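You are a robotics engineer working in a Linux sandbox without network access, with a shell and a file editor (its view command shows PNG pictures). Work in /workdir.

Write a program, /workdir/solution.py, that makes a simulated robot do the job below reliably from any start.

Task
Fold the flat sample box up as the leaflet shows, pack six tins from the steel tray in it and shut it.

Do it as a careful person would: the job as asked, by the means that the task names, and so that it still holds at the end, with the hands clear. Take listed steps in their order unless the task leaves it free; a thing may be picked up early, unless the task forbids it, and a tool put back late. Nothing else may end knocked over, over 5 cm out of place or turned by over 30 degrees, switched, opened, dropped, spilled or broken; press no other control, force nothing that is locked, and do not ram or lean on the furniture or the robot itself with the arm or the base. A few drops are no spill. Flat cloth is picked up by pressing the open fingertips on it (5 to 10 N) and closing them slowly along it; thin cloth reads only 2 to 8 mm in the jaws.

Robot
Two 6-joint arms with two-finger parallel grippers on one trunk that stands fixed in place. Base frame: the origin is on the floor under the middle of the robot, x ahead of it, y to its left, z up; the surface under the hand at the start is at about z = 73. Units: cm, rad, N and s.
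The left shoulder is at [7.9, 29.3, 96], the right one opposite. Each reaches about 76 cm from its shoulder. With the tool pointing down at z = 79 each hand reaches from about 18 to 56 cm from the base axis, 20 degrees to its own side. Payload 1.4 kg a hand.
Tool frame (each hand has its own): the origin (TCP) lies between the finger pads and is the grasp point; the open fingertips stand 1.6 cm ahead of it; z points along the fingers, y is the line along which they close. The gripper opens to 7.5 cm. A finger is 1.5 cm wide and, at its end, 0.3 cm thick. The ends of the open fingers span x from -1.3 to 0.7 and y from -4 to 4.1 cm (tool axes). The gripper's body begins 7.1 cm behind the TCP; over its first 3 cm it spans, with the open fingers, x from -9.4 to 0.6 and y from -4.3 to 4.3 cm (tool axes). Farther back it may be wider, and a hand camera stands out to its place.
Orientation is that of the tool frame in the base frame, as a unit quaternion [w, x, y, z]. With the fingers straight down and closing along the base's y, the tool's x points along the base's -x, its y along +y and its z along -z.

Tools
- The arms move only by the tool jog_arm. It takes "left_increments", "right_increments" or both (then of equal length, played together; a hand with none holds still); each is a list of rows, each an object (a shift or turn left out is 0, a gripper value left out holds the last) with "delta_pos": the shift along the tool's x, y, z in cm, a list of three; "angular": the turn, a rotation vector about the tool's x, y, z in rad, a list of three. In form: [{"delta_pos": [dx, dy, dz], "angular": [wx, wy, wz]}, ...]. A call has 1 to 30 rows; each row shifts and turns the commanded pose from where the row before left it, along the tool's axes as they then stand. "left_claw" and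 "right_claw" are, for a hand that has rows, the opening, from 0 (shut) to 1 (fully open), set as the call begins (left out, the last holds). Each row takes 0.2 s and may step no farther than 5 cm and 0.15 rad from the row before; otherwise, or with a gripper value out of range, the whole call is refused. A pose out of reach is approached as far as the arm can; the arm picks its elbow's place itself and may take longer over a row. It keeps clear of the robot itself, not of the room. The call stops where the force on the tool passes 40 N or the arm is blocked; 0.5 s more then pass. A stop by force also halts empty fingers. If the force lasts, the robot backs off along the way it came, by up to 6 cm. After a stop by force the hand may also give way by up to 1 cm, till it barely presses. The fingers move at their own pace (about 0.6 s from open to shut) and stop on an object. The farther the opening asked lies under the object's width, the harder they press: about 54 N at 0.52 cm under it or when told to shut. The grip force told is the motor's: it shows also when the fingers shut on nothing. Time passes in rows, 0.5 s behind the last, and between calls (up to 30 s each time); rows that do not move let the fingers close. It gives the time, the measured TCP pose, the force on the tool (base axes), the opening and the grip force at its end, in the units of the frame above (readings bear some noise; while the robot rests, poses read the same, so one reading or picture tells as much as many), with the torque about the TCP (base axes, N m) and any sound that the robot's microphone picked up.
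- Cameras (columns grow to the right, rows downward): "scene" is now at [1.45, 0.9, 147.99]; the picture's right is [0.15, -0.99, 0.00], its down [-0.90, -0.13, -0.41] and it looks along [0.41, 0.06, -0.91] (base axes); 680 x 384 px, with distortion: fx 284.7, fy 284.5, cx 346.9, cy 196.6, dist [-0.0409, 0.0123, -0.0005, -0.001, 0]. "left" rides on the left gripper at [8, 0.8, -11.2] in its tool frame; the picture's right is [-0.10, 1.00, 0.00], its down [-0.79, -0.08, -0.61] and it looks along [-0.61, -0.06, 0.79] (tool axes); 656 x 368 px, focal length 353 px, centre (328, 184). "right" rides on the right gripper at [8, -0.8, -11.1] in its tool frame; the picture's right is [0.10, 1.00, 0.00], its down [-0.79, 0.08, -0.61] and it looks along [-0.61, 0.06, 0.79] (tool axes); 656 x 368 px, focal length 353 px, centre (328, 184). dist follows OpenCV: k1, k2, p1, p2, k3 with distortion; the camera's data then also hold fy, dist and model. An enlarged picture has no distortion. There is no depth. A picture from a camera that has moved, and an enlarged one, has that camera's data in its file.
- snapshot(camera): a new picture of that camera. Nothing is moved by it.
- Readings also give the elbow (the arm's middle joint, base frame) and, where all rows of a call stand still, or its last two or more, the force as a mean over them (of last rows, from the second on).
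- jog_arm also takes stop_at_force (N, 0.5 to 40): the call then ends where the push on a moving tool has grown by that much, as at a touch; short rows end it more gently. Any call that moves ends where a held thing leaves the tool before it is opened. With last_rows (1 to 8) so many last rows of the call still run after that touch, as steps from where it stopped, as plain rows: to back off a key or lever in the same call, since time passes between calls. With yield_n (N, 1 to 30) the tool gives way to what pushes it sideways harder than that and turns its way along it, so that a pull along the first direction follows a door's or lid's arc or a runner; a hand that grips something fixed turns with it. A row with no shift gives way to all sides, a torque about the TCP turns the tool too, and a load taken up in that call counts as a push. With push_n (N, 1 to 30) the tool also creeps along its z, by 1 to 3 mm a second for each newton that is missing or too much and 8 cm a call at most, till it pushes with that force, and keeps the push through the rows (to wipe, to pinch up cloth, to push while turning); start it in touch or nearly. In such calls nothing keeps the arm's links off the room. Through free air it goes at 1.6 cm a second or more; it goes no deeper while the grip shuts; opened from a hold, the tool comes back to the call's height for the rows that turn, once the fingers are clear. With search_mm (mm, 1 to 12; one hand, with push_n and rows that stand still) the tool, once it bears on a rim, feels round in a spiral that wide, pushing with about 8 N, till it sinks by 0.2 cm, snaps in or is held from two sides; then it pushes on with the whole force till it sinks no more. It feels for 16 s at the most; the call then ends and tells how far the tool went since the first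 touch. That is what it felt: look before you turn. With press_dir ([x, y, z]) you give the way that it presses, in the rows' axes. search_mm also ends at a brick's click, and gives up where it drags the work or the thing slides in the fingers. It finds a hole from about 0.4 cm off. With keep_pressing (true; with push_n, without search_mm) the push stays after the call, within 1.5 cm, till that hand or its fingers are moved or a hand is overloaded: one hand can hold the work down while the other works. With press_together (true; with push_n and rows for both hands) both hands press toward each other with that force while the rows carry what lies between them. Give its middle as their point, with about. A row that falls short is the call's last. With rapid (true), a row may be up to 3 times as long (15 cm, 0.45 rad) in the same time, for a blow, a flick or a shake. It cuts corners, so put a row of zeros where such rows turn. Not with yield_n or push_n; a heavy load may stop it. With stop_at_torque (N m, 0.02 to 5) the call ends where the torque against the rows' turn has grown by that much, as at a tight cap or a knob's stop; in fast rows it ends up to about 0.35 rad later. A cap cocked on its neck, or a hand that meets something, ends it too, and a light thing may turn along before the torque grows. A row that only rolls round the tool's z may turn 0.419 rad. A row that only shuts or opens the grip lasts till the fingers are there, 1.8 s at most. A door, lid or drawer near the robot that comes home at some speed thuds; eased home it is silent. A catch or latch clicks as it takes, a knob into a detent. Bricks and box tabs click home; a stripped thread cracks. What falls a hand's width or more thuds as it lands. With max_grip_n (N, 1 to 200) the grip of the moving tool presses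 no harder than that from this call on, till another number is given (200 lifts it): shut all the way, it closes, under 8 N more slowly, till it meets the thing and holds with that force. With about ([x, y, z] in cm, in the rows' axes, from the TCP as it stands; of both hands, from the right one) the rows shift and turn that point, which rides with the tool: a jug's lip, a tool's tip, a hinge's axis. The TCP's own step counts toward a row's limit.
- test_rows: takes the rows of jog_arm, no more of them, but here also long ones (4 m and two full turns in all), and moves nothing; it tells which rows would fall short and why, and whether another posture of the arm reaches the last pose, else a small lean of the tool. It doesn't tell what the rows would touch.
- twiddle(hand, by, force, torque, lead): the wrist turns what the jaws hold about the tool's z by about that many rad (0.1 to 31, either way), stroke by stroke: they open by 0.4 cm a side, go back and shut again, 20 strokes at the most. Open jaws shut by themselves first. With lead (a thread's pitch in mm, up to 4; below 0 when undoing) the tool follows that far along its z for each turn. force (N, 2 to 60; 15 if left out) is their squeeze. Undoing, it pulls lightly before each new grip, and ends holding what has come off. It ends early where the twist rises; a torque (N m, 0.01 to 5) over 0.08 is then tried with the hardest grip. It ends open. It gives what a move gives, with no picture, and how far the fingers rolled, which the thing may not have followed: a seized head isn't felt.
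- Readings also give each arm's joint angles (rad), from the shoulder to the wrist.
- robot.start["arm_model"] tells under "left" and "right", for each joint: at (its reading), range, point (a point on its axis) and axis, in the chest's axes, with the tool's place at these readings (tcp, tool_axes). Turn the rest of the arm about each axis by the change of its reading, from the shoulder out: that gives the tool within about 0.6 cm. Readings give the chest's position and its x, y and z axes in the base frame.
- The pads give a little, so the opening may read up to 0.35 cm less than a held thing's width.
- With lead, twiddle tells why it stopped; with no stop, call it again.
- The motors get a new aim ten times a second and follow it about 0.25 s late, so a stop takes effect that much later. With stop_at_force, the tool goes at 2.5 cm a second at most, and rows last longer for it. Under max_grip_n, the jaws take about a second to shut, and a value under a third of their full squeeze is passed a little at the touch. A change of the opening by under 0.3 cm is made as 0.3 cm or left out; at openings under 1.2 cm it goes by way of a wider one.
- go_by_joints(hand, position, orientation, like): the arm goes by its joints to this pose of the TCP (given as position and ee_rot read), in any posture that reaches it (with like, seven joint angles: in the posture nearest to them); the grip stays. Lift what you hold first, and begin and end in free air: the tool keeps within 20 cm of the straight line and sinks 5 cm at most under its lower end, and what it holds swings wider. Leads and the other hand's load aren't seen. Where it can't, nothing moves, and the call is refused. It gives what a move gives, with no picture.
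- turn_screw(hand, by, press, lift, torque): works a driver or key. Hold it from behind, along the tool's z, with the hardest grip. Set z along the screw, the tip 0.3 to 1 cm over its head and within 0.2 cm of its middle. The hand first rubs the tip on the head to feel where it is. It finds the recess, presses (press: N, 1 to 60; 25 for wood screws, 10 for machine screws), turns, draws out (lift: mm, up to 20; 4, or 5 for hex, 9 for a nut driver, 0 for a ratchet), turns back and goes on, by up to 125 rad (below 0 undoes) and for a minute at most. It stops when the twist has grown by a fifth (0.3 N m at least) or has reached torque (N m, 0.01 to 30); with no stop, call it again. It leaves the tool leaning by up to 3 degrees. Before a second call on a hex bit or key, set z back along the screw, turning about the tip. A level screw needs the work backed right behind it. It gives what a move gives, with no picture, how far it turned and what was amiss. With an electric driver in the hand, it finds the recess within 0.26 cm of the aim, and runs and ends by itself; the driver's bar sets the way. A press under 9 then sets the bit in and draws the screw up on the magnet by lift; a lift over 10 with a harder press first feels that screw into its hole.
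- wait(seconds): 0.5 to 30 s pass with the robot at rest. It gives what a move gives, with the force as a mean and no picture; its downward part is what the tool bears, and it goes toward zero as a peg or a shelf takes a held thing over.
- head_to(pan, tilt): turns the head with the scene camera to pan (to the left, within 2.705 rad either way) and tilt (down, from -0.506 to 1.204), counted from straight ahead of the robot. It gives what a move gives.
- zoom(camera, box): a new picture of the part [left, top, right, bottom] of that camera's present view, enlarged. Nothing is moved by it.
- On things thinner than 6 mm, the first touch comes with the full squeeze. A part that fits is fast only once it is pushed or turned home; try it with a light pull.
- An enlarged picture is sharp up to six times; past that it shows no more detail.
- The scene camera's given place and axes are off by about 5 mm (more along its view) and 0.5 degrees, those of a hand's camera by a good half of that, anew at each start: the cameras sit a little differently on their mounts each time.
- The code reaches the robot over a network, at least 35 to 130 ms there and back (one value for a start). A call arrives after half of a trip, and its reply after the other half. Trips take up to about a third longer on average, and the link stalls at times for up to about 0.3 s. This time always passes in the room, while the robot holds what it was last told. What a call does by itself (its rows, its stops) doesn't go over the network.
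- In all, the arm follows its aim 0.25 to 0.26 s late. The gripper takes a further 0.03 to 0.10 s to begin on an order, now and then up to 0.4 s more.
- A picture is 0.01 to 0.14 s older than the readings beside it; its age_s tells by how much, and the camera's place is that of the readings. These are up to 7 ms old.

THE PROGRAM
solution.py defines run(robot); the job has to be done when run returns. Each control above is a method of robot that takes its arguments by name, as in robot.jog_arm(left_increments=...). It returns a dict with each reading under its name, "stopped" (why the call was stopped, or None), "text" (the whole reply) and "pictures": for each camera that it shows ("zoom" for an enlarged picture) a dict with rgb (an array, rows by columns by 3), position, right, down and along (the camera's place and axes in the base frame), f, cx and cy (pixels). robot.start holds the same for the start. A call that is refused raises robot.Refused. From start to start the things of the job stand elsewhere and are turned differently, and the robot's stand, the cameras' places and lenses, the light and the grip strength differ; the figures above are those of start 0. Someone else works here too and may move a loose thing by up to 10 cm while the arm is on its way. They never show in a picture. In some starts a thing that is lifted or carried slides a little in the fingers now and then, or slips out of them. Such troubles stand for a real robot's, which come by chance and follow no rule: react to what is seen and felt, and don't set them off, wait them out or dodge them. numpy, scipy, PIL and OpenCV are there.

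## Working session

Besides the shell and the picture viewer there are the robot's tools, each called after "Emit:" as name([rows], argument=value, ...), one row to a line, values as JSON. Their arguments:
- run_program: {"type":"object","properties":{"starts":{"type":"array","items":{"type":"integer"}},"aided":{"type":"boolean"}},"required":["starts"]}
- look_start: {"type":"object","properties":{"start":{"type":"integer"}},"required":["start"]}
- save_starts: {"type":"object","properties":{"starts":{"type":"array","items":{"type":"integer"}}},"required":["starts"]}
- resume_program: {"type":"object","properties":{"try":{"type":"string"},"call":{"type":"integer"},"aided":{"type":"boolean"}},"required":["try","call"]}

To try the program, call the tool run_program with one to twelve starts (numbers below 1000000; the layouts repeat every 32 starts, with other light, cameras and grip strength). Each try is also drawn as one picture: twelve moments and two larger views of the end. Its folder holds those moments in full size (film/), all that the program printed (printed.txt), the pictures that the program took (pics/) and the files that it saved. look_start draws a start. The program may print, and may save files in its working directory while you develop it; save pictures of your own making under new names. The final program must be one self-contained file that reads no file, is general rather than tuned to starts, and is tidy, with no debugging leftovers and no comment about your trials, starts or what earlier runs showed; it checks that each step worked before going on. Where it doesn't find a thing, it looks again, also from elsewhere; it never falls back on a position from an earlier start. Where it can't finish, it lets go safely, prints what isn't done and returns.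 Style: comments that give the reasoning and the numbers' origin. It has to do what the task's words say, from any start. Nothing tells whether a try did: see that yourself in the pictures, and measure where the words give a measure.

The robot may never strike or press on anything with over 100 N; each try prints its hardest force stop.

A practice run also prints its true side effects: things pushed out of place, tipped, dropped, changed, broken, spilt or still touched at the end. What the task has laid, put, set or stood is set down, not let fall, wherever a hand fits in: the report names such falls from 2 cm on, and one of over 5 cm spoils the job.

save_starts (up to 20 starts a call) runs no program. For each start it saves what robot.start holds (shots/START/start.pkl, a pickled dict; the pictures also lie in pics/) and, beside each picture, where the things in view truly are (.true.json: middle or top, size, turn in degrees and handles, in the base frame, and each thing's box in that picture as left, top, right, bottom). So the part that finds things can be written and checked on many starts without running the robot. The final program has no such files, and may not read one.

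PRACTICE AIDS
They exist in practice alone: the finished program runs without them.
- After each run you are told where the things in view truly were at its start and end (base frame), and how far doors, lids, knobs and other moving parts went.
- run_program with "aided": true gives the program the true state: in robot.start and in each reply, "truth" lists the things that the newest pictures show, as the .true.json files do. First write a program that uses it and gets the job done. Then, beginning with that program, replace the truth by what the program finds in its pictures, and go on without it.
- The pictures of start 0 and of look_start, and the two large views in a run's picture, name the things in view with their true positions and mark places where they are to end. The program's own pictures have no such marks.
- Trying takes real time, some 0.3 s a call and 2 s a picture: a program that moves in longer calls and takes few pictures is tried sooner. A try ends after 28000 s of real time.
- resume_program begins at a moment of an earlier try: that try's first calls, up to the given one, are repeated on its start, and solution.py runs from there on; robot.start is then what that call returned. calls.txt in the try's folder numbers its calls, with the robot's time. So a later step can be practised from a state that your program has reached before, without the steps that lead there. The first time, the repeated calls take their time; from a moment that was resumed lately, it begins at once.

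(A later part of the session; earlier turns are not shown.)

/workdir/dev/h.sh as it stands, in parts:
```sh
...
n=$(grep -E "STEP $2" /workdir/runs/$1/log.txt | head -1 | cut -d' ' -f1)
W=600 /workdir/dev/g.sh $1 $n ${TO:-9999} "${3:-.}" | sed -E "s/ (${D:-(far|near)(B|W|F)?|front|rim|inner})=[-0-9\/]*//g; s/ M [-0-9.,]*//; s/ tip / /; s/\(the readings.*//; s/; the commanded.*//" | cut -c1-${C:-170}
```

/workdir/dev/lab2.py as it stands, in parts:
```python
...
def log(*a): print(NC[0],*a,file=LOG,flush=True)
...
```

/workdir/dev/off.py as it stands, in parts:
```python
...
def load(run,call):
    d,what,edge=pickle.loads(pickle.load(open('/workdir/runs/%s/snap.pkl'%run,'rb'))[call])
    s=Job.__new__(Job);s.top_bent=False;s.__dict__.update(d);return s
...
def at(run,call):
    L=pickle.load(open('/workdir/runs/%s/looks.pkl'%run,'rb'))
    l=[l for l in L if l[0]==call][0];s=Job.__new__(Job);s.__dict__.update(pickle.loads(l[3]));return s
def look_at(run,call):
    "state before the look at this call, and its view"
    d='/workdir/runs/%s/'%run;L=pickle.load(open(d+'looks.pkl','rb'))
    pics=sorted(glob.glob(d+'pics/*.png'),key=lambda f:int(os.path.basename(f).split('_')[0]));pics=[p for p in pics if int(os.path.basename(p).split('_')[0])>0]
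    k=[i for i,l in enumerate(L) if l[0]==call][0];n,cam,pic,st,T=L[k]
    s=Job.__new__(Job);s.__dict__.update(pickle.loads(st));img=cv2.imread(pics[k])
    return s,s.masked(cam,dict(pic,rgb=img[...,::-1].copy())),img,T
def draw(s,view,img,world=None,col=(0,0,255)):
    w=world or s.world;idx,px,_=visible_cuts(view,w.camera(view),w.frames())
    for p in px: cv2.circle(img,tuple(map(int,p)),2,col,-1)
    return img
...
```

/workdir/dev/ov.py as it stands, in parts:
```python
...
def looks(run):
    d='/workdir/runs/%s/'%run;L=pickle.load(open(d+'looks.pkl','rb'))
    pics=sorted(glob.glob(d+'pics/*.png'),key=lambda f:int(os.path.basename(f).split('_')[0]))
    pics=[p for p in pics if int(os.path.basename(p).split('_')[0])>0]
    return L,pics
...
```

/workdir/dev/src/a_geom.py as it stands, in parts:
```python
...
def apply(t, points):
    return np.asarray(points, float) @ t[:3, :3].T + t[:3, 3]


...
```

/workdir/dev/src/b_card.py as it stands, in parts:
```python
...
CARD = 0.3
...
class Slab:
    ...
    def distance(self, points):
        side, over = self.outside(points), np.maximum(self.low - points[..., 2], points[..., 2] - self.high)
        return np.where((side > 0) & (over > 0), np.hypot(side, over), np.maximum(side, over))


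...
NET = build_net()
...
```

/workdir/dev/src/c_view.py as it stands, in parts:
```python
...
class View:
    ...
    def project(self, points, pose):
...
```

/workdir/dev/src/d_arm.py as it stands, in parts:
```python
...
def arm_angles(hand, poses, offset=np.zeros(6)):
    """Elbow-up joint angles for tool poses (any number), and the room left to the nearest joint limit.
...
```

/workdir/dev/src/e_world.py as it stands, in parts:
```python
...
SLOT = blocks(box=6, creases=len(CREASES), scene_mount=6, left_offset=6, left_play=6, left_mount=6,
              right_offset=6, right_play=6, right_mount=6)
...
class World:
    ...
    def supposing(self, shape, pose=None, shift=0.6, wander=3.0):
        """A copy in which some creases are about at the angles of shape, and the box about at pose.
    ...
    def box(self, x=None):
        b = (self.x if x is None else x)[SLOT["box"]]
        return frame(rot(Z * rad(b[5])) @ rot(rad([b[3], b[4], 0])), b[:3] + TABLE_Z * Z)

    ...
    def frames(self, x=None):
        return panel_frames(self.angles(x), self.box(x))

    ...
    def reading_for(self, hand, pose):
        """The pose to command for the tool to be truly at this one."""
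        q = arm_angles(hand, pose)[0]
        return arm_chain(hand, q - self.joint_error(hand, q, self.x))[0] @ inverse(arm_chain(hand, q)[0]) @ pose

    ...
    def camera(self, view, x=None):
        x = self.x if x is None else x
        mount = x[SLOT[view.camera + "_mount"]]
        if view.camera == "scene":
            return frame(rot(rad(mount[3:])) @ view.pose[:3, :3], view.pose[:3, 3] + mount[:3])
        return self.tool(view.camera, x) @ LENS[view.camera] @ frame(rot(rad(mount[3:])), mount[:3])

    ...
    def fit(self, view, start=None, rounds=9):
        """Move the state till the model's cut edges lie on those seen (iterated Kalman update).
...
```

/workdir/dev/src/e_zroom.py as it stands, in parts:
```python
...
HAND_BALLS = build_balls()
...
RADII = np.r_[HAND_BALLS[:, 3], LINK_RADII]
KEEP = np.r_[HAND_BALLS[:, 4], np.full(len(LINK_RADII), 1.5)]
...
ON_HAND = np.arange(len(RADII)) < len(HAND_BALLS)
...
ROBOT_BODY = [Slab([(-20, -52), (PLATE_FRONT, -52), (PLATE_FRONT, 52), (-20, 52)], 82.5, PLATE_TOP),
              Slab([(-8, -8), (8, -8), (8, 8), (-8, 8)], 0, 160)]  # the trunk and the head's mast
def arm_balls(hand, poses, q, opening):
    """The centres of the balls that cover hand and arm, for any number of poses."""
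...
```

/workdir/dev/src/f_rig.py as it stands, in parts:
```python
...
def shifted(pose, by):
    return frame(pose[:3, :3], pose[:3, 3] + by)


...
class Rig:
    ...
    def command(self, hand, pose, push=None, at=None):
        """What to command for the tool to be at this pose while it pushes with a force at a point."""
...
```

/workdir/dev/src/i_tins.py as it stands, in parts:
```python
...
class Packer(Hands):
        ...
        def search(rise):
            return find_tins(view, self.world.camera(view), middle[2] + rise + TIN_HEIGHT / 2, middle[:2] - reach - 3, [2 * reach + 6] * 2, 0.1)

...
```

```bash
cd /workdir; for r in runs/069_start* runs/068_start*; do grep -E "PLAN.*\| at " $r/log.txt | grep -v slide | awk -v r=${r:5} '{for(i=1;i<=NF;i++) if($i=="at"){split($(i+3),a,","); if(a[3]>-0.78) print r,$0; break}}'; done | cut -c1-140; ls runs/069_start59/pics | wc -l; grep -n "" runs/069_start59/calls.txt | sed -n 285,296p | cut -c1-200
```

```text
069_start35 287 PLAN right m-0.0 z -0.1,-0.0,-1.0 | at -3,16,2 z 0.3,-0.7,-0.6
069_start35 620 PLAN right m0.7 z 0.3,0.3,-0.9 | at -7,8,7 z 0.3,-0.6,-0.7
069_start35 642 PLAN right m0.8 z 0.0,0.3,-0.9 | at 3,8,7 z -0.1,-0.7,-0.7
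069_start35 827 PLAN right m-0.5 z 0.2,0.2,-1.0 | at -0,3,4 z 0.3,-0.7,-0.6
069_start35 851 PLAN right m-0.3 z 0.3,0.8,-0.6 | at -0,8,7 z -0.1,-0.7,-0.7 | left m0.1 z -0.0,-0.3,-1.0
069_start36 224 PLAN right m0.2 z -0.1,0.0,-1.0 | at -1,17,2 z 0.4,-0.7,-0.6
069_start36 546 PLAN right m0.7 z 0.3,0.3,-0.9 | at -4,8,7 z 0.3,-0.7,-0.6
069_start36 566 PLAN right m0.9 z 0.0,0.3,-0.9 | at 3,8,7 z -0.1,-0.7,-0.7
069_start36 774 PLAN right m-0.8 z 0.2,0.2,-1.0 | at -1,3,4 z 0.3,-0.6,-0.7
069_start36 798 PLAN right m-0.7 z 0.5,0.7,-0.5 | at -0,8,7 z -0.1,-0.7,-0.7 | left m-0.2 z 0.0,-0.3,-1.0
069_start39 218 PLAN right m-0.1 z -0.1,-0.0,-1.0 | at -3,16,2 z 0.3,-0.6,-0.7
069_start39 601 PLAN right m0.8 z 0.0,0.3,-0.9 | at 3,8,7 z -0.1,-0.7,-0.7
069_start39 789 PLAN right m-0.5 z 0.2,0.2,-1.0 | at -1,3,4 z 0.3,-0.6,-0.7
069_start39 812 PLAN right m-0.8 z 0.5,0.7,-0.5 | at -0,8,7 z -0.1,-0.7,-0.7 | left m-0.2 z 0.3,-0.3,-0.9
069_start48 259 PLAN right m0.2 z -0.1,-0.0,-1.0 | at -5,17,2 z -0.1,-0.7,-0.7
069_start48 282 PLAN right m-0.5 z 0.0,-0.4,-0.9 | at 8,17,2 z -0.1,-0.8,-0.6
069_start48 602 PLAN right m0.7 z 0.3,0.3,-0.9 | at -4,8,7 z 0.3,-0.6,-0.7
069_start48 813 PLAN right m-0.5 z 0.2,0.2,-1.0 | at -1,3,4 z 0.3,-0.6,-0.7
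069_start48 835 PLAN right m-0.7 z 0.5,0.7,-0.5 | at 3,8,7 z -0.1,-0.7,-0.7 | left m-0.1 z 0.3,-0.2,-1.0
069_start48 872 PLAN right m0.7 z 0.3,0.7,-0.7 | at 3,8,7 z -0.1,-0.7,-0.7 | left m-0.1 z 0.3,-0.2,-1.0
069_start48 915 PLAN right m0.4 z 0.5,0.6,-0.6 | at -0,8,7 z -0.1,-0.7,-0.7 | left m-0.3 z 0.3,-0.3,-0.9
069_start48 951 PLAN right m0.4 z 0.5,0.6,-0.6 | at -0,8,7 z -0.1,-0.7,-0.7 | left m-0.3 z 0.3,-0.3,-0.9
069_start48 992 PLAN right m0.7 z 0.3,0.7,-0.7 | at 0,8,7 z -0.0,-0.7,-0.7 | left m-0.3 z 0.3,-0.3,-0.9
069_start48 1018 PLAN right m0.7 z 0.3,0.7,-0.7 | at 0,8,7 z -0.0,-0.7,-0.7 | left m-0.3 z 0.3,-0.3,-0.9
069_start48 1055 PLAN right m0.7 z 0.3,0.7,-0.7 | at 0,8,7 z -0.0,-0.7,-0.7 | left m-0.4 z 0.5,-0.2,-0.9
069_start48 1092 PLAN right m0.4 z 0.5,0.6,-0.6 | at 0,8,7 z 0.3,-0.6,-0.7 | left m-1.2 z 0.5,-0.3,-0.8
069_start52 220 PLAN right m-0.5 z -0.1,0.0,-1.0 | at -3,16,2 z 0.3,-0.7,-0.6
069_start52 539 PLAN right m0.9 z 0.0,0.3,-0.9 | at -1,8,7 z 0.3,-0.6,-0.7
069_start52 558 PLAN right m1.0 z -0.0,0.3,-0.9 | at -1,8,7 z 0.3,-0.6,-0.7
069_start52 568 PLAN right m0.8 z -0.0,0.3,-0.9 | at 3,8,7 z -0.1,-0.7,-0.7
069_start52 782 PLAN right m-0.4 z 0.2,0.2,-1.0 | at -1,3,4 z 0.3,-0.6,-0.7
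069_start52 806 PLAN right m-0.7 z 0.5,0.7,-0.5 | at 0,8,7 z 0.3,-0.6,-0.7 | left m-0.1 z 0.3,-0.2,-1.0
069_start53 275 PLAN right m-0.1 z 0.2,-0.2,-1.0 | at 8,17,2 z -0.1,-0.7,-0.7
069_start53 762 PLAN right m-0.4 z 0.2,0.2,-1.0 | at -1,3,4 z 0.3,-0.6,-0.7
069_start53 784 PLAN right m-0.8 z 0.5,0.7,-0.5 | at 3,8,7 z -0.1,-0.7,-0.7 | left m0.1 z -0.0,-0.3,-1.0
069_start53 839 PLAN right m0.7 z 0.3,0.7,-0.7 | at 0,8,7 z -0.0,-0.7,-0.7 | left m-0.1 z 0.3,-0.2,-1.0
069_start56 284 PLAN right m0.3 z -0.2,0.0,-1.0 | at -3,17,2 z 0.3,-0.6,-0.7
069_start56 661 PLAN right m0.8 z 0.0,0.3,-0.9 | at 3,8,7 z -0.1,-0.7,-0.7
069_start56 819 PLAN right m-0.4 z 0.2,0.2,-1.0 | at -0,3,4 z 0.3,-0.6,-0.7
069_start56 843 PLAN right m-0.8 z 0.5,0.7,-0.5 | at -0,8,7 z -0.1,-0.7,-0.7 | left m0.0 z 0.0,-0.3,-1.0
069_start56 881 PLAN right m0.7 z 0.3,0.7,-0.7 | at 0,8,7 z -0.0,-0.7,-0.7 | left m0.0 z 0.0,-0.3,-1.0
069_start58 282 PLAN right m0.3 z -0.1,-0.0,-1.0 | at -1,17,2 z 0.3,-0.7,-0.6
069_start58 306 PLAN right m0.4 z 0.2,0.0,-1.0 | at 3,16,2 z -0.1,-0.7,-0.7
069_start58 314 PLAN right m0.4 z 0.2,-0.0,-1.0 | at 3,16,2 z -0.1,-0.7,-0.7
069_start58 322 PLAN right m0.8 z 0.2,0.0,-1.0 | at 1,17,2 z -0.4,-0.5,-0.7
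069_start58 330 PLAN right m1.0 z 0.2,0.0,-1.0 | at 1,17,2 z -0.4,-0.5,-0.7
069_start58 338 PLAN right m-0.7 z 0.2,0.0,-1.0 | at 3,17,2 z 0.2,-0.6,-0.7
069_start58 679 PLAN right m0.8 z -0.0,0.3,-0.9 | at 3,8,7 z -0.0,-0.7,-0.7
069_start58 848 PLAN right m-0.5 z 0.2,0.2,-1.0 | at -1,3,4 z 0.3,-0.6,-0.7
069_start58 871 PLAN right m-0.8 z 0.5,0.7,-0.5 | at 0,8,7 z -0.0,-0.7,-0.7 | left m-0.3 z 0.3,-0.3,-0.9
069_start58 908 PLAN right m0.7 z 0.3,0.7,-0.7 | at -0,8,7 z -0.1,-0.7,-0.7 | left m-0.3 z 0.3,-0.3,-0.9
069_start58 946 PLAN right m0.7 z 0.3,0.7,-0.7 | at -0,8,7 z -0.1,-0.7,-0.7 | left m-0.3 z 0.3,-0.3,-0.9
069_start58 985 PLAN right m0.7 z 0.3,0.7,-0.7 | at 0,8,7 z -0.1,-0.7,-0.7 | left m-0.3 z 0.3,-0.3,-0.9
069_start58 1025 PLAN right m0.4 z 0.5,0.6,-0.6 | at 0,8,7 z -0.1,-0.7,-0.7 | left m-0.4 z 0.0,-0.3,-1.0
069_start58 1064 PLAN right m0.4 z 0.5,0.6,-0.6 | at 0,8,7 z 0.2,-0.6,-0.7 | left m-0.5 z 0.5,-0.3,-0.8
069_start58 1115 PLAN right m0.7 z 0.3,0.7,-0.7 | at 0,8,7 z -0.1,-0.7,-0.7 | left m0.0 z -0.0,-0.3,-1.0
069_start58 1139 PLAN right m0.7 z 0.3,0.7,-0.7 | at 0,8,7 z -0.1,-0.7,-0.7 | left m0.0 z 0.0,-0.3,-1.0
069_start59 278 PLAN right m0.1 z -0.1,0.0,-1.0 | at -3,16,2 z 0.3,-0.7,-0.6
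069_start59 345 PLAN right m0.1 z -0.1,-0.0,-1.0 | at -3,16,2 z 0.3,-0.7,-0.6
069_start59 370 PLAN right m-0.7 z -0.1,0.0,-1.0 | at -1,17,2 z 0.6,-0.5,-0.6
069_start59 381 PLAN right m-2.7 z -0.1,-0.0,-1.0 | at -1,17,2 z 0.6,-0.5,-0.6
069_start59 393 PLAN right m-0.4 z -0.1,-0.0,-1.0 | at -1,17,2 z 0.6,-0.5,-0.6
069_start59 405 PLAN right m-1.2 z -0.1,-0.0,-1.0 | at -1,17,2 z 0.6,-0.5,-0.6
069_start60 267 PLAN right m0.0 z 0.1,-0.2,-1.0 | at 8,17,2 z 0.0,-0.7,-0.7
069_start60 592 PLAN right m0.8 z -0.0,0.3,-0.9 | at 3,8,7 z 0.0,-0.7,-0.7
069_start60 730 PLAN right m-0.7 z 0.2,0.2,-1.0 | at -0,4,4 z 0.4,-0.6,-0.7
069_start60 751 PLAN right m-0.2 z 0.3,0.8,-0.6 | at -0,8,7 z 0.0,-0.7,-0.7 | left m-0.1 z 0.3,-0.2,-1.0
069_start61 257 PLAN right m0.0 z -0.1,0.0,-1.0 | at -3,17,2 z 0.3,-0.6,-0.7
069_start61 608 PLAN right m0.8 z 0.0,0.3,-0.9 | at 3,8,7 z -0.1,-0.7,-0.7
069_start61 792 PLAN right m-0.5 z 0.2,0.2,-1.0 | at -1,3,4 z 0.3,-0.6,-0.7
069_start61 816 PLAN right m-0.8 z 0.5,0.7,-0.5 | at -0,8,7 z -0.1,-0.7,-0.7 | left m-0.2 z 0.0,-0.3,-1.0
069_start61 853 PLAN right m0.7 z 0.3,0.7,-0.7 | at -0,8,7 z -0.1,-0.7,-0.7 | left m-0.3 z 0.3,-0.3,-0.9
069_start63 215 PLAN right m-0.1 z -0.2,0.0,-1.0 | at -3,16,2 z 0.4,-0.7,-0.6
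069_start63 521 PLAN right m0.8 z -0.0,0.3,-0.9 | at 3,8,7 z -0.0,-0.7,-0.7
069_start63 731 PLAN right m-0.5 z 0.2,0.2,-1.0 | at -5,3,4 z 0.3,-0.6,-0.7
069_start63 752 PLAN right m-0.2 z 0.3,0.8,-0.6 | at 0,8,7 z -0.0,-0.7,-0.7 | left m0.1 z -0.0,-0.3,-1.0
068_start11 300 PLAN right m0.3 z -0.2,-0.0,-1.0 | at -5,16,2 z -0.1,-0.7,-0.7
068_start11 578 PLAN right m0.9 z 0.0,0.3,-0.9 | at -1,8,7 z 0.2,-0.6,-0.7
068_start11 600 PLAN right m0.8 z 0.0,0.3,-0.9 | at 3,8,7 z -0.2,-0.7,-0.7
068_start11 798 PLAN right m-0.3 z 0.2,0.2,-1.0 | at -1,3,4 z 0.2,-0.6,-0.7
068_start11 821 PLAN right m-0.8 z 0.5,0.7,-0.5 | at -0,8,7 z -0.2,-0.6,-0.7 | left m0.2 z -0.0,-0.2,-1.0
068_start11 833 PLAN right m-0.9 z 0.5,0.7,-0.5 | at -0,8,7 z -0.2,-0.6,-0.7 | left m0.2 z -0.0,-0.2,-1.0
068_start11 855 PLAN right m-0.6 z 0.3,0.8,-0.6 | at -4,8,7 z 0.3,-0.6,-0.7 | left m-0.3 z 0.3,-0.2,-1.0
068_start11 866 PLAN right m0.6 z 0.3,0.8,-0.6 | at 3,8,7 z 0.0,-0.7,-0.7 | left m0.4 z 0.0,-0.3,-1.0
068_start16 312 PLAN right m-0.9 z -0.1,-0.2,-1.0 | at -8,16,2 z 0.1,-0.7,-0.7
068_start16 341 PLAN right m0.0 z 0.1,-0.2,-1.0 | at 5,16,2 z -0.1,-0.7,-0.7
068_start16 662 PLAN right m0.5 z 0.2,0.2,-0.9 | at -1,8,7 z 0.3,-0.6,-0.7
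068_start16 682 PLAN right m0.8 z 0.0,0.3,-0.9 | at 3,8,7 z -0.0,-0.7,-0.7
068_start16 867 PLAN right m-0.5 z 0.2,0.2,-1.0 | at -1,3,4 z 0.3,-0.6,-0.7
068_start16 890 PLAN right m-0.6 z 0.5,0.7,-0.5 | at 0,8,7 z -0.0,-0.7,-0.7 | left m-0.1 z 0.3,-0.2,-1.0
068_start16 905 PLAN right m-0.7 z 0.5,0.7,-0.5 | at 0,8,7 z -0.0,-0.7,-0.7 | left m-0.1 z 0.3,-0.2,-1.0
068_start16 918 PLAN right m-1.0 z 0.5,0.7,-0.5 | at -0,8,7 z -0.0,-0.7,-0.7 | left m0.2 z 0.3,-0.2,-1.0
068_start16 930 PLAN right m-0.6 z 0.5,0.7,-0.5 | at -0,8,7 z -0.1,-0.7,-0.7 | left m0.2 z 0.0,-0.3,-1.0
068_start16 942 PLAN right m-2.3 z 0.5,0.7,-0.5 | at -4,8,7 z 0.3,-0.6,-0.7 | left m-0.1 z 0.3,-0.2,-1.0
068_start16 956 PLAN right m-1.1 z 0.5,0.7,-0.5 | at -0,8,7 z -0.1,-0.7,-0.7 | left m0.2 z -0.0,-0.3,-1.0
068_start16 969 PLAN right m0.7 z 0.5,0.7,-0.5 | at -7,8,7 z 0.3,-0.6,-0.7 | left m-0.7 z 0.0,-0.3,-1.0
068_start17 276 PLAN right m0.2 z -0.1,0.0,-1.0 | at -5,16,2 z -0.1,-0.7,-0.7
068_start17 613 PLAN right m0.8 z -0.0,0.3,-0.9 | at 3,8,7 z -0.0,-0.7,-0.7
068_start17 785 PLAN right m-0.8 z 0.2,0.2,-1.0 | at -2,3,4 z 0.3,-0.6,-0.7
068_start17 808 PLAN right m-0.8 z 0.5,0.7,-0.5 | at 0,8,7 z -0.0,-0.7,-0.7 | left m0.0 z 0.0,-0.3,-1.0
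068_start18 237 PLAN right m-0.2 z -0.2,-0.0,-1.0 | at -3,16,2 z 0.3,-0.6,-0.7
068_start18 560 PLAN right m0.9 z 0.0,0.3,-0.9 | at -1,8,7 z 0.2,-0.6,-0.7
068_start18 582 PLAN right m0.8 z -0.0,0.3,-0.9 | at 3,8,7 z -0.1,-0.7,-0.7
068_start18 802 PLAN right m-0.1 z -0.0,0.2,-1.0 | at -1,3,4 z 0.3,-0.6,-0.7
068_start18 825 PLAN right m-0.8 z 0.5,0.7,-0.5 | at -0,8,7 z -0.1,-0.7,-0.7 | left m-0.1 z 0.3,-0.2,-1.0
068_start21 243 PLAN right m0.3 z -0.1,-0.0,-1.0 | at -3,16,2 z 0.3,-0.6,-0.7
068_start21 760 PLAN right m-0.5 z 0.2,0.2,-1.0 | at -1,3,4 z 0.3,-0.6,-0.7
068_start21 784 PLAN right m-0.7 z 0.5,0.7,-0.5 | at 0,8,7 z 0.3,-0.6,-0.7 | left m-0.2 z 0.3,-0.2,-1.0
068_start21 798 PLAN right m-0.9 z 0.5,0.7,-0.5 | at 0,8,7 z 0.3,-0.6,-0.7 | left m-0.1 z 0.3,-0.2,-1.0
068_start21 812 PLAN right m-0.7 z 0.5,0.7,-0.5 | at 0,8,7 z 0.2,-0.6,-0.7 | left m0.1 z 0.0,-0.3,-1.0
068_start21 828 PLAN right m-2.2 z 0.5,0.7,-0.5 | at -4,8,7 z 0.2,-0.6,-0.7 | left m0.4 z 0.3,-0.2,-1.0
068_start21 851 PLAN right m-1.4 z 0.3,0.8,-0.6 | at -4,8,7 z 0.3,-0.6,-0.7 | left m-0.6 z 0.3,-0.2,-1.0
068_start21 866 PLAN right m0.0 z 0.3,0.8,-0.6 | at 3,8,7 z -0.0,-0.7,-0.7 | left m-0.1 z -0.0,-0.3,-1.0
068_start21 878 PLAN right m-1.7 z 0.3,0.8,-0.6 | at -4,8,7 z 0.3,-0.6,-0.7 | left m-0.4 z 0.3,-0.2,-1.0
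068_start21 892 PLAN right m-1.3 z 0.3,0.8,-0.6 | at -0,8,7 z -0.0,-0.7,-0.7 | left m0.3 z -0.0,-0.3,-1.0
068_start22 375 PLAN right m0.2 z -0.1,-0.0,-1.0 | at -5,16,2 z -0.1,-0.7,-0.7
068_start22 718 PLAN right m0.8 z 0.0,0.3,-0.9 | at 3,8,7 z -0.0,-0.7,-0.7
068_start22 915 PLAN right m-0.8 z 0.2,0.2,-1.0 | at -1,3,4 z 0.3,-0.6,-0.7
068_start22 939 PLAN right m-0.8 z 0.5,0.7,-0.5 | at 3,8,7 z -0.1,-0.7,-0.7 | left m-0.1 z 0.3,-0.2,-1.0
068_start22 981 PLAN right m0.7 z 0.3,0.7,-0.7 | at 0,8,7 z -0.0,-0.7,-0.7 | left m0.0 z -0.0,-0.3,-1.0
068_start24 248 PLAN right m0.3 z -0.1,-0.0,-1.0 | at -3,16,2 z 0.3,-0.6,-0.7
068_start24 582 PLAN right m0.7 z 0.3,0.3,-0.9 | at -7,8,7 z 0.2,-0.6,-0.7
068_start24 605 PLAN right m0.8 z 0.0,0.3,-0.9 | at 3,8,7 z -0.1,-0.7,-0.7
068_start24 776 PLAN right m-0.5 z 0.2,0.2,-1.0 | at -1,3,4 z 0.3,-0.6,-0.7
068_start24 802 PLAN right m-0.7 z 0.5,0.7,-0.5 | at -0,8,7 z -0.1,-0.7,-0.7 | left m-0.1 z 0.3,-0.2,-1.0
068_start24 814 PLAN right m-0.8 z 0.5,0.7,-0.5 | at -0,8,7 z -0.1,-0.7,-0.7 | left m-0.1 z 0.3,-0.2,-1.0
068_start24 826 PLAN right m-1.3 z 0.5,0.7,-0.5 | at 0,8,7 z 0.3,-0.6,-0.7 | left m-0.1 z 0.3,-0.2,-1.0
068_start24 841 PLAN right m0.1 z 0.5,0.7,-0.5 | at 3,8,7 z -0.1,-0.7,-0.7 | left m-0.1 z 0.0,-0.3,-1.0
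068_start24 854 PLAN right m-2.6 z 0.5,0.7,-0.5 | at 0,8,7 z 0.3,-0.6,-0.7 | left m-0.7 z 0.5,-0.2,-0.9
068_start24 869 PLAN right m-0.6 z 0.5,0.7,-0.5 | at 0,8,7 z 0.3,-0.6,-0.7 | left m0.3 z -0.0,-0.3,-1.0
068_start24 916 PLAN right m-1.6 z 0.3,0.8,-0.6 | at -7,8,7 z 0.3,-0.6,-0.7 | left m-0.8 z 0.5,-0.2,-0.9
068_start25 262 PLAN right m0.3 z -0.1,0.0,-1.0 | at -3,16,2 z 0.3,-0.6,-0.7
068_start25 582 PLAN right m0.8 z 0.0,0.3,-0.9 | at -1,8,7 z 0.2,-0.6,-0.7
068_start25 602 PLAN right m0.8 z -0.0,0.3,-0.9 | at 3,8,7 z -0.2,-0.7,-0.7
068_start25 786 PLAN right m-0.6 z 0.2,0.2,-1.0 | at 0,3,4 z 0.2,-0.6,-0.7
068_start25 817 PLAN right m-0.9 z 0.5,0.7,-0.5 | at -0,8,7 z -0.1,-0.7,-0.7 | left m0.0 z 0.0,-0.3,-1.0
068_start26 268 PLAN right m0.3 z -0.2,-0.0,-1.0 | at -3,16,2 z 0.3,-0.6,-0.7
068_start26 497 PLAN left m-1.0 z 0.4,-0.7,-0.7 | at -0,-5,2 z 0.1,0.7,-0.7
068_start26 679 PLAN left m-0.3 z 0.4,-0.7,-0.7 | at -0,-5,2 z 0.1,0.7,-0.7
068_start31 256 PLAN right m-0.4 z -0.2,0.0,-1.0 | at -0,16,2 z 0.5,-0.5,-0.7
068_start31 547 PLAN right m0.9 z 0.0,0.3,-0.9 | at -1,8,7 z 0.3,-0.6,-0.7
068_start31 570 PLAN right m1.0 z 0.0,0.3,-0.9 | at -1,8,7 z 0.3,-0.6,-0.7
068_start31 593 PLAN right m0.8 z -0.0,0.3,-0.9 | at 3,8,7 z -0.1,-0.7,-0.7
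068_start31 789 PLAN right m-0.6 z 0.2,0.2,-1.0 | at -1,3,4 z 0.3,-0.6,-0.7
068_start31 812 PLAN right m-0.4 z 0.3,0.7,-0.7 | at -0,8,7 z -0.1,-0.7,-0.7 | left m-0.1 z 0.3,-0.2,-1.0
194
285:285 399.4 s jog_arm
286:286 400.2 s jog_arm
287:287 403.2 s jog_arm
288:288 404.0 s jog_arm
289:289 407.8 s jog_arm
290:290 407.9 s snapshot
291:291 409.3 s jog_arm
292:292 410.9 s jog_arm
293:293 412.1 s jog_arm
294:294 413.5 s jog_arm
295:295 415.4 s jog_arm
296:296 416.8 s jog_arm
```

```bash
cd /workdir; cat > dev/t.py <<'EOF'
exec(open('/workdir/dev/off.py').read())
ims=[]
for c in (280,290,347,359):
    s,v,img,T=look_at('069_start59',c)
    f=s.world.supposing({},s.world.box(),0.6,wander=1.5).fit(v)
    im=draw(s,v,img.copy(),f.world); ims.append(np.clip(255*(im/255.)**0.7,0,255).astype(np.uint8))
cv2.imwrite('/tmp/a.png',np.vstack([np.hstack(ims[:2]),np.hstack(ims[2:])]))
EOF
python3 dev/t.py
```

```text
(no output)
```

View /tmp/a.png

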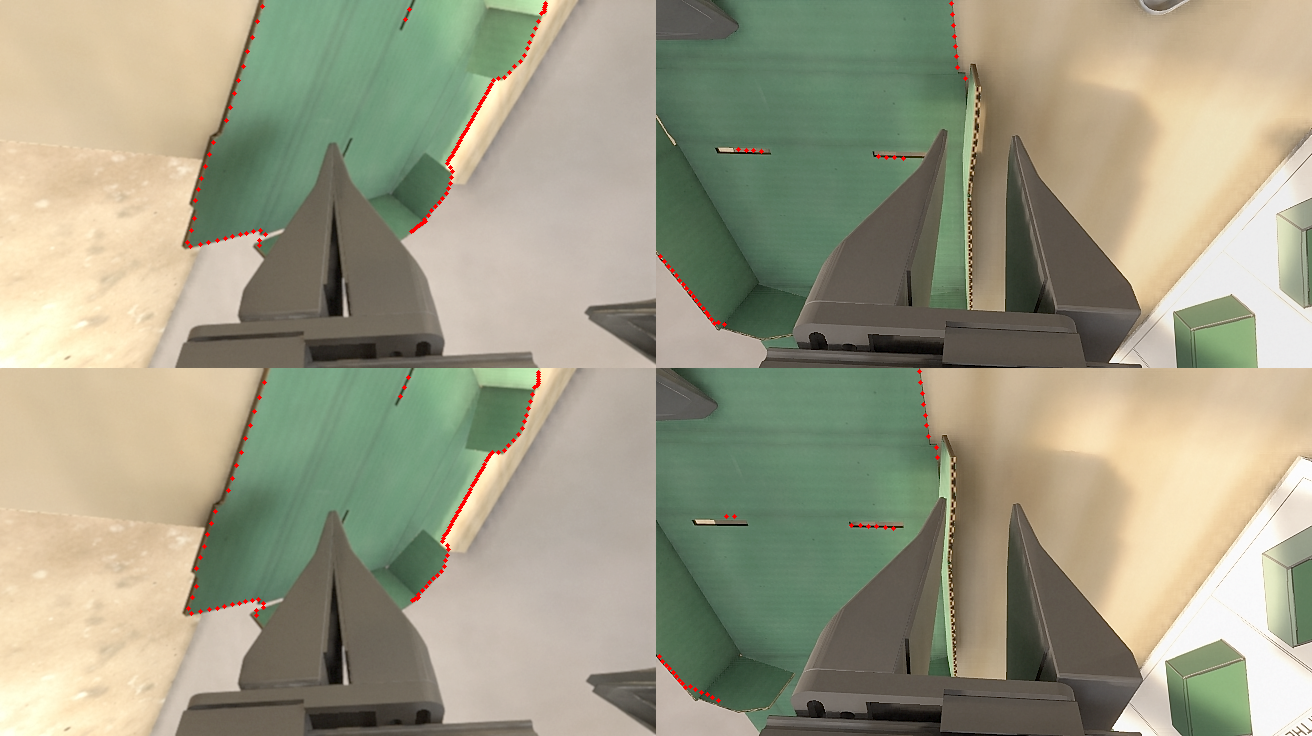

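```bash
cd /workdir; cat > dev/t.py <<'EOF'
exec(open('/workdir/dev/off.py').read())
ims=[]
for run,c in (('069_start59',290),('069_start59',359)):
    s,v,img,T=look_at(run,c)
    w=s.world.supposing({},s.world.box(),0.6,wander=1.5).fit(v).world
    im=cv2.resize(np.clip(255*(img/255.)**0.7,0,255).astype(np.uint8),None,fx=2,fy=2,interpolation=cv2.INTER_CUBIC)
    fr=w.frames();cam=w.camera(v)
    for nm in ('far front ear','far'):
      for z in (0,CARD):
        P=apply(fr[nm],np.column_stack([NET[nm].outline,np.full(len(NET[nm].outline),z)]))
        if nm=='far': P=P[[2,3]]
        cv2.polylines(im,[np.int32(2*v.project(P,cam))],True,(0,0,255),1)
    tool=w.tool('right');o=w.opening['right']
    for sg in (1,-1):
        P=apply(tool,[[0.7,sg*o/2,1.6],[-0.6,sg*o/2,1.6],[0,sg*o/2,3.6],[0,sg*o/2,5.5]])
        for p in 2*v.project(P,cam): cv2.circle(im,tuple(map(int,p)),3,(255,0,0),-1)
    print(w.x[SLOT['right_mount']],w.x[SLOT['right_offset']],w.x[SLOT['right_play']],T)
    ims.append(im[:,300:1000])
cv2.imwrite('/tmp/a.png',np.hstack(ims))
EOF
python3 dev/t.py
```

```text
[0.2  0.32 0.15 0.06 0.18 0.06] [ 0.25 -1.39  2.32 -6.23  0.83  2.42] [ 0.    0.02 -0.02 -0.28 -0.08 -0.02] {'a': {'inner': 0.4, 'rim': -0.3, 'front': -0.0, 'far front ear': -5.5, 'near front ear': -4.0, 'far': 83.2, 'near': 80.8, 'far back ear': 82.3}, 'b': [41.5, -21.0, 7.0]}
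[0.22 0.38 0.1  0.1  0.2  0.06] [ 0.3  -1.35  2.41 -6.42  0.8   2.38] [-0.01  0.02 -0.05 -0.49 -0.07 -0.05] {'a': {'inner': 0.3, 'rim': -0.2, 'front': -0.1, 'far front ear': -5.6, 'near front ear': -4.1, 'far': 77.8, 'near': 77.1, 'far back ear': 82.3}, 'b': [41.0, -22.2, 5.0]}
```

View /tmp/a.png

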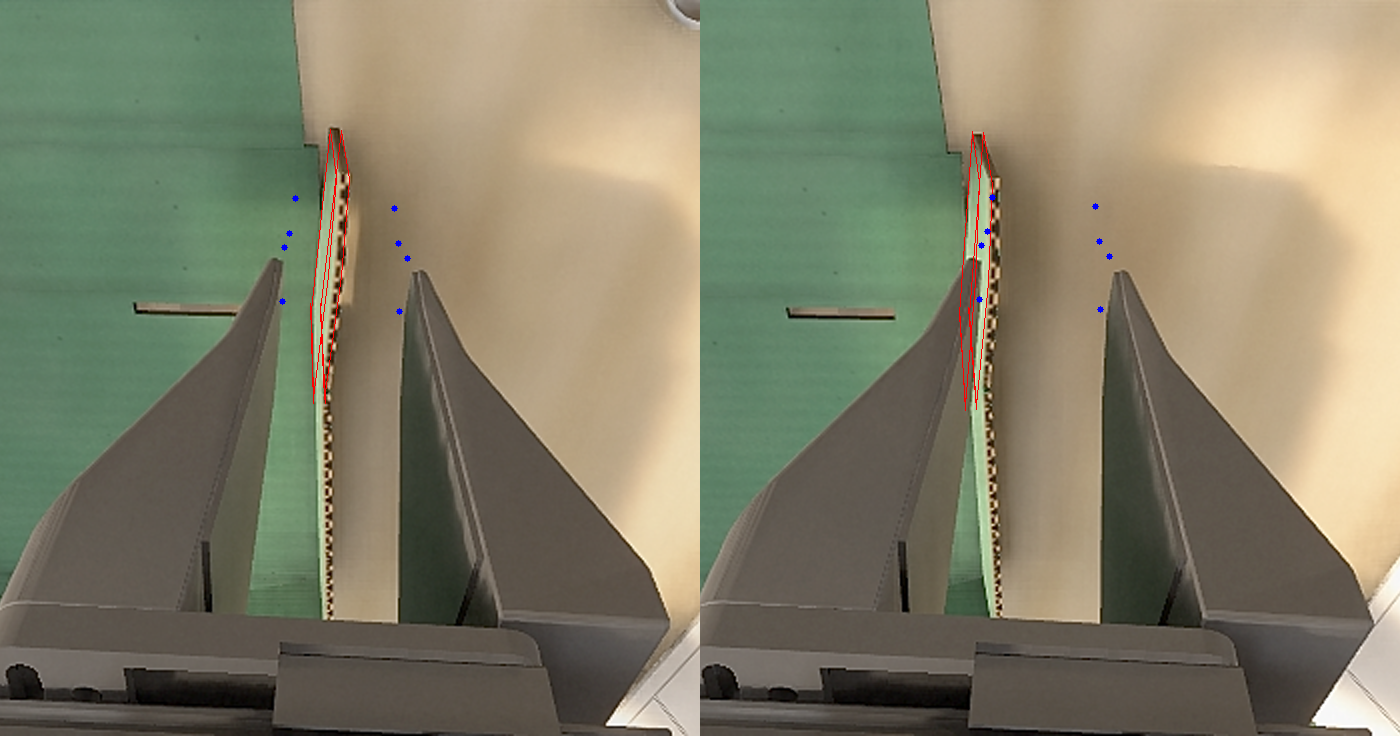

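```bash
cd /workdir; grep -B3 "jaws have missed" runs/06[0-9]_*/log.txt | grep -E " tip |missed" | sed -E 's/runs\///; s/\/log.txt//; s/ M [-0-9.,]*//' | cut -c1-150 | tail -40; python3 - <<'EOF'
import glob,re,collections
c=collections.Counter()
for f in glob.glob('/workdir/runs/06[4-9]_*/log.txt'):
    L=open(f).read().split('\n');step=''
    for i,l in enumerate(L):
        if 'STEP' in l: step=l
        if 'ear in' in step and ' check ' in l and i+2<len(L) and ' tip ' in L[i+2]:
            m1=re.search(r' w ([\d.]+) (\d+)',L[i+1]);m=re.search(r' w ([\d.]+) (\d+)',L[i+2])
            if m1 and float(m1[1])>2.3 and float(m[1])<1: c[m[1]]+=1
print(sorted(c.items()))
EOF
```

```text
069_start59-291 r tip 10.7,11.9,2.2 z -0.06,0.00,-1.00 e 0.1,0.0,-0.1 F -9,-1,-0 w 2.54 0
069_start59-292 r tip 10.5,11.9,2.2 z -0.07,0.00,-1.00 e 0.1,0.1,-0.2 F 2,0,-0 w 0.0 21
069_start59:292 TROUBLE the jaws have missed the card ['fold_ear', 'turn']
069_start59-360 r tip 10.9,11.9,2.2 z -0.07,0.00,-1.00 e 0.3,0.1,0.0 F -8,-2,1 w 2.64 0
069_start59-361 r tip 10.4,11.9,2.1 z -0.08,-0.00,-1.00 e 0.0,0.0,-0.3 F 7,1,-1 w 0.0 3
069_start59:361 TROUBLE the jaws have missed the card ['fold_ear', 'turn']
[('0.0', 2), ('0.21', 3), ('0.22', 43), ('0.23', 70), ('0.24', 47), ('0.25', 31), ('0.26', 9), ('0.27', 3), ('0.31', 1), ('0.5', 1), ('0.57', 1), ('0.61', 1), ('0.67', 1)]
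```

```bash
cd /workdir; cat > dev/t.py <<'EOF'
exec(open('/workdir/dev/off.py').read())
import re
def gaps(s,hand,pose):
    q=arm_angles(hand,pose)[0];b=arm_balls(hand,pose,q,0)
    g=np.min([sl.distance(b) for sl in ROBOT_BODY],0)-RADII
    k=np.argmin(np.where(ON_HAND,g-KEEP,99))
    return 'hand %.1f (%s) links'%(g[k]-KEEP[k],HAND_BALLS[k,[0,2]]),g[~ON_HAND][-5:].round(1),q.round(2)
for run,c in (('069_start59',278),('069_start59',370),('069_start35',287),('069_start36',224),('069_start63',215),('069_start52',220)):
    L=pickle.load(open('/workdir/runs/%s/looks.pkl'%run,'rb'))
    l=[l for l in L if l[0]>c and l[1]=='left'][0];s=at(run,l[0])
    T=s.world.tool('left');T=shifted(T,-3*Z);R=s.world.reading_for('left',T)
    print(run,c,T[:3,3],gaps(s,'left',T));print('   read',R[:3,3],gaps(s,'left',R))
    Cm=s.command('left',T,-18*Z);print('   loaded',Cm[:3,3],gaps(s,'left',Cm))
EOF
python3 dev/t.py; grep -h "out of reach" runs/06[6-9]_*/log.txt | grep TEXT | cut -c1-170 | sed -E 's/^[0-9]+ //; s/[0-9.]+ (cm|rad)//g; s/row [0-9]+//g' | sort | uniq -c
```

```text
069_start59 278 [37.44 -5.7  74.43] ('hand 5.3 ([ -4.4 -16.6]) links', array([6.6, 8.1, 5.4, 2.7, 2.5]), array([ 0.9 ,  0.81,  2.26, -0.83,  1.45, -1.39]))
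   read [36.09 -6.93 75.54] ('hand 3.8 ([ -4.4 -16.6]) links', array([5.5, 6.9, 5.2, 1.8, 1.1]), array([ 0.95,  0.79,  2.28, -0.86,  1.48, -1.39]))
   loaded [31.67 -2.19 69.18] ('hand 2.5 ([ -4.4 -16.6]) links', array([5.7, 6.9, 4.5, 1.2, 0.8]), array([ 0.95,  0.82,  2.3 , -0.59,  1.44, -1.32]))
069_start59 370 [38.98 -0.37 74.41] ('hand 2.7 ([ -4.4 -16.6]) links', array([5.7, 6.8, 3.5, 0.3, 0.2]), array([ 0.96,  0.86,  2.3 , -0.88,  1.91, -1.55]))
   read [37.87 -1.51 75.62] ('hand 1.3 ([ -4.4 -16.6]) links', array([ 4.6,  5.7,  3.4, -0.5, -1. ]), array([ 1.01,  0.84,  2.32, -0.91,  1.94, -1.56]))
   loaded [34.    1.16 69.78] ('hand 0.2 ([ -4.4 -16.6]) links', array([ 4.8,  5.8,  2.7, -1. , -1.3]), array([ 1.01,  0.87,  2.34, -0.68,  1.81, -1.49]))
069_start35 287 [36.31 -4.47 74.46] ('hand 4.1 ([ -4.4 -16.6]) links', array([6.1, 7.4, 5.2, 1.9, 1.3]), array([ 0.9 ,  0.79,  2.33, -0.88,  1.46, -1.39]))
   read [36.46 -4.16 74.84] ('hand 4.4 ([ -4.4 -16.6]) links', array([6.3, 7.5, 5.3, 2.1, 1.4]), array([ 0.89,  0.78,  2.35, -0.91,  1.44, -1.36]))
   loaded [32.11  0.69 68.77] ('hand 2.9 ([ -4.4 -16.6]) links', array([6.5, 7.6, 4.7, 1.5, 1.1]), array([ 0.89,  0.81,  2.37, -0.63,  1.42, -1.32]))
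069_start36 224 [38.41 -4.48 74.65] ('hand 6.2 ([ -4.4 -16.6]) links', array([7.2, 8.7, 6. , 3.4, 3.2]), array([ 0.86,  0.79,  2.27, -0.82,  1.42, -1.43]))
   read [38.46 -3.83 73.86] ('hand 6.7 ([ -4.4 -16.6]) links', array([7.6, 9.1, 6.2, 3.8, 3.7]), array([ 0.84,  0.8 ,  2.27, -0.79,  1.4 , -1.39]))
   loaded [33.86  1.02 68.1 ] ('hand 5.2 ([ -4.4 -16.6]) links', array([7.8, 9.2, 5.5, 3.2, 3.4]), array([ 0.84,  0.83,  2.28, -0.52,  1.39, -1.34]))
069_start63 215 [36.34 -5.27 74.7 ] ('hand 4.1 ([ -4.4 -16.6]) links', array([5.9, 7.3, 5.2, 2. , 1.4]), array([ 0.92,  0.79,  2.31, -0.86,  1.47, -1.39]))
   read [36.67 -4.21 74.72] ('hand 4.5 ([ -4.4 -16.6]) links', array([6.2, 7.5, 5.5, 2.3, 1.6]), array([ 0.89,  0.77,  2.33, -0.86,  1.46, -1.34]))
   loaded [32.3   0.78 68.75] ('hand 3.1 ([ -4.4 -16.6]) links', array([6.4, 7.6, 4.9, 1.7, 1.3]), array([ 0.89,  0.8 ,  2.34, -0.59,  1.45, -1.3 ]))
069_start52 220 [37.57 -5.52 74.78] ('hand 5.4 ([ -4.4 -16.6]) links', array([6.5, 8. , 5.7, 2.8, 2.5]), array([ 0.89,  0.8 ,  2.27, -0.82,  1.45, -1.4 ]))
   read [38.51 -5.64 74.64] ('hand 6.1 ([ -4.4 -16.6]) links', array([7. , 8.6, 5.7, 3.2, 3.2]), array([ 0.88,  0.81,  2.24, -0.81,  1.46, -1.45]))
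   loaded [34.29 -0.99 68.67] ('hand 4.7 ([ -4.4 -16.6]) links', array([7.2, 8.6, 5. , 2.6, 2.8]), array([ 0.88,  0.84,  2.25, -0.54,  1.44, -1.41]))
      6 TEXT ["left hand out of reach, approached as far as the arm can:  (: the arm can't take that pose from this posture; short by  and )"]
      9 TEXT ["left hand out of reach, approached as far as the arm can:  (: the arm would meet the robot's body; short by  and )"]
      1 TEXT ["right hand out of reach, approached as far as the arm can:  (: the arm can't take that pose from this posture; short by  and )"]
     12 TEXT ["right hand out of reach, approached as far as the arm can:  (: the arm would meet the robot's body; short by  and )"]
      1 TEXT ['right hand out of reach, approached as far as the arm can:  (: joint 4 at its end (1 is at the shoulder); short by  and )']
      3 TEXT ['right hand out of reach, approached as far as the arm can:  (: the arm is stretched; short by  and )']
      1 TEXT ['right hand out of reach, approached as far as the arm can:  (: the arm would meet the other arm; short by  and )']
```

```bash
cd /workdir; for r in runs/069_start*; do echo "$r $(grep -E 'SURVEY' $r/log.txt | tail -1 | grep -oE '(back|lid|flap)=[-0-9/]*' | tr '\n' ' ') presses: $(grep -cE 'PLAN (left|right) \| at .*,[0-9]+ z' $r/log.txt)"; done; grep -hE -A14 "PLAN (left|right) \| at [-0-9]+,[345],[0-9]+ z" runs/06[6-9]_*/log.txt | sed -E "s/ (far|near)(B|W|F)?=[-0-9\/]*//g; s/ (front|rim|inner)=[-0-9\/]*//g; s/ M [-0-9.,]*//" | cut -c1-130 | head -60
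```

```text
runs/069_start35 back=88/88 lid=93/93 flap=87  presses: 1
runs/069_start36 back=88/88 lid=93/93 flap=87  presses: 1
runs/069_start39 back=87/88 lid=93/93 flap=87/86  presses: 1
runs/069_start48 back=52/52 lid=53/53 flap=-4/-6  presses: 1
runs/069_start52 back=90/88 lid=93/94 flap=87/86  presses: 1
runs/069_start53 back=88/87 lid=93/91 flap=87/88  presses: 1
runs/069_start56 back=88/87 lid=93/90 flap=87  presses: 1
runs/069_start58 back=51/52 lid=52/52 flap=-4/-6  presses: 1
runs/069_start59  presses: 0
runs/069_start60 back=89/87 lid=93/92 flap=87/88  presses: 1
runs/069_start61 back=88/87 lid=93/90 flap=87/89  presses: 1
runs/069_start63 back=89/88 lid=93/93 flap=87  presses: 1
```

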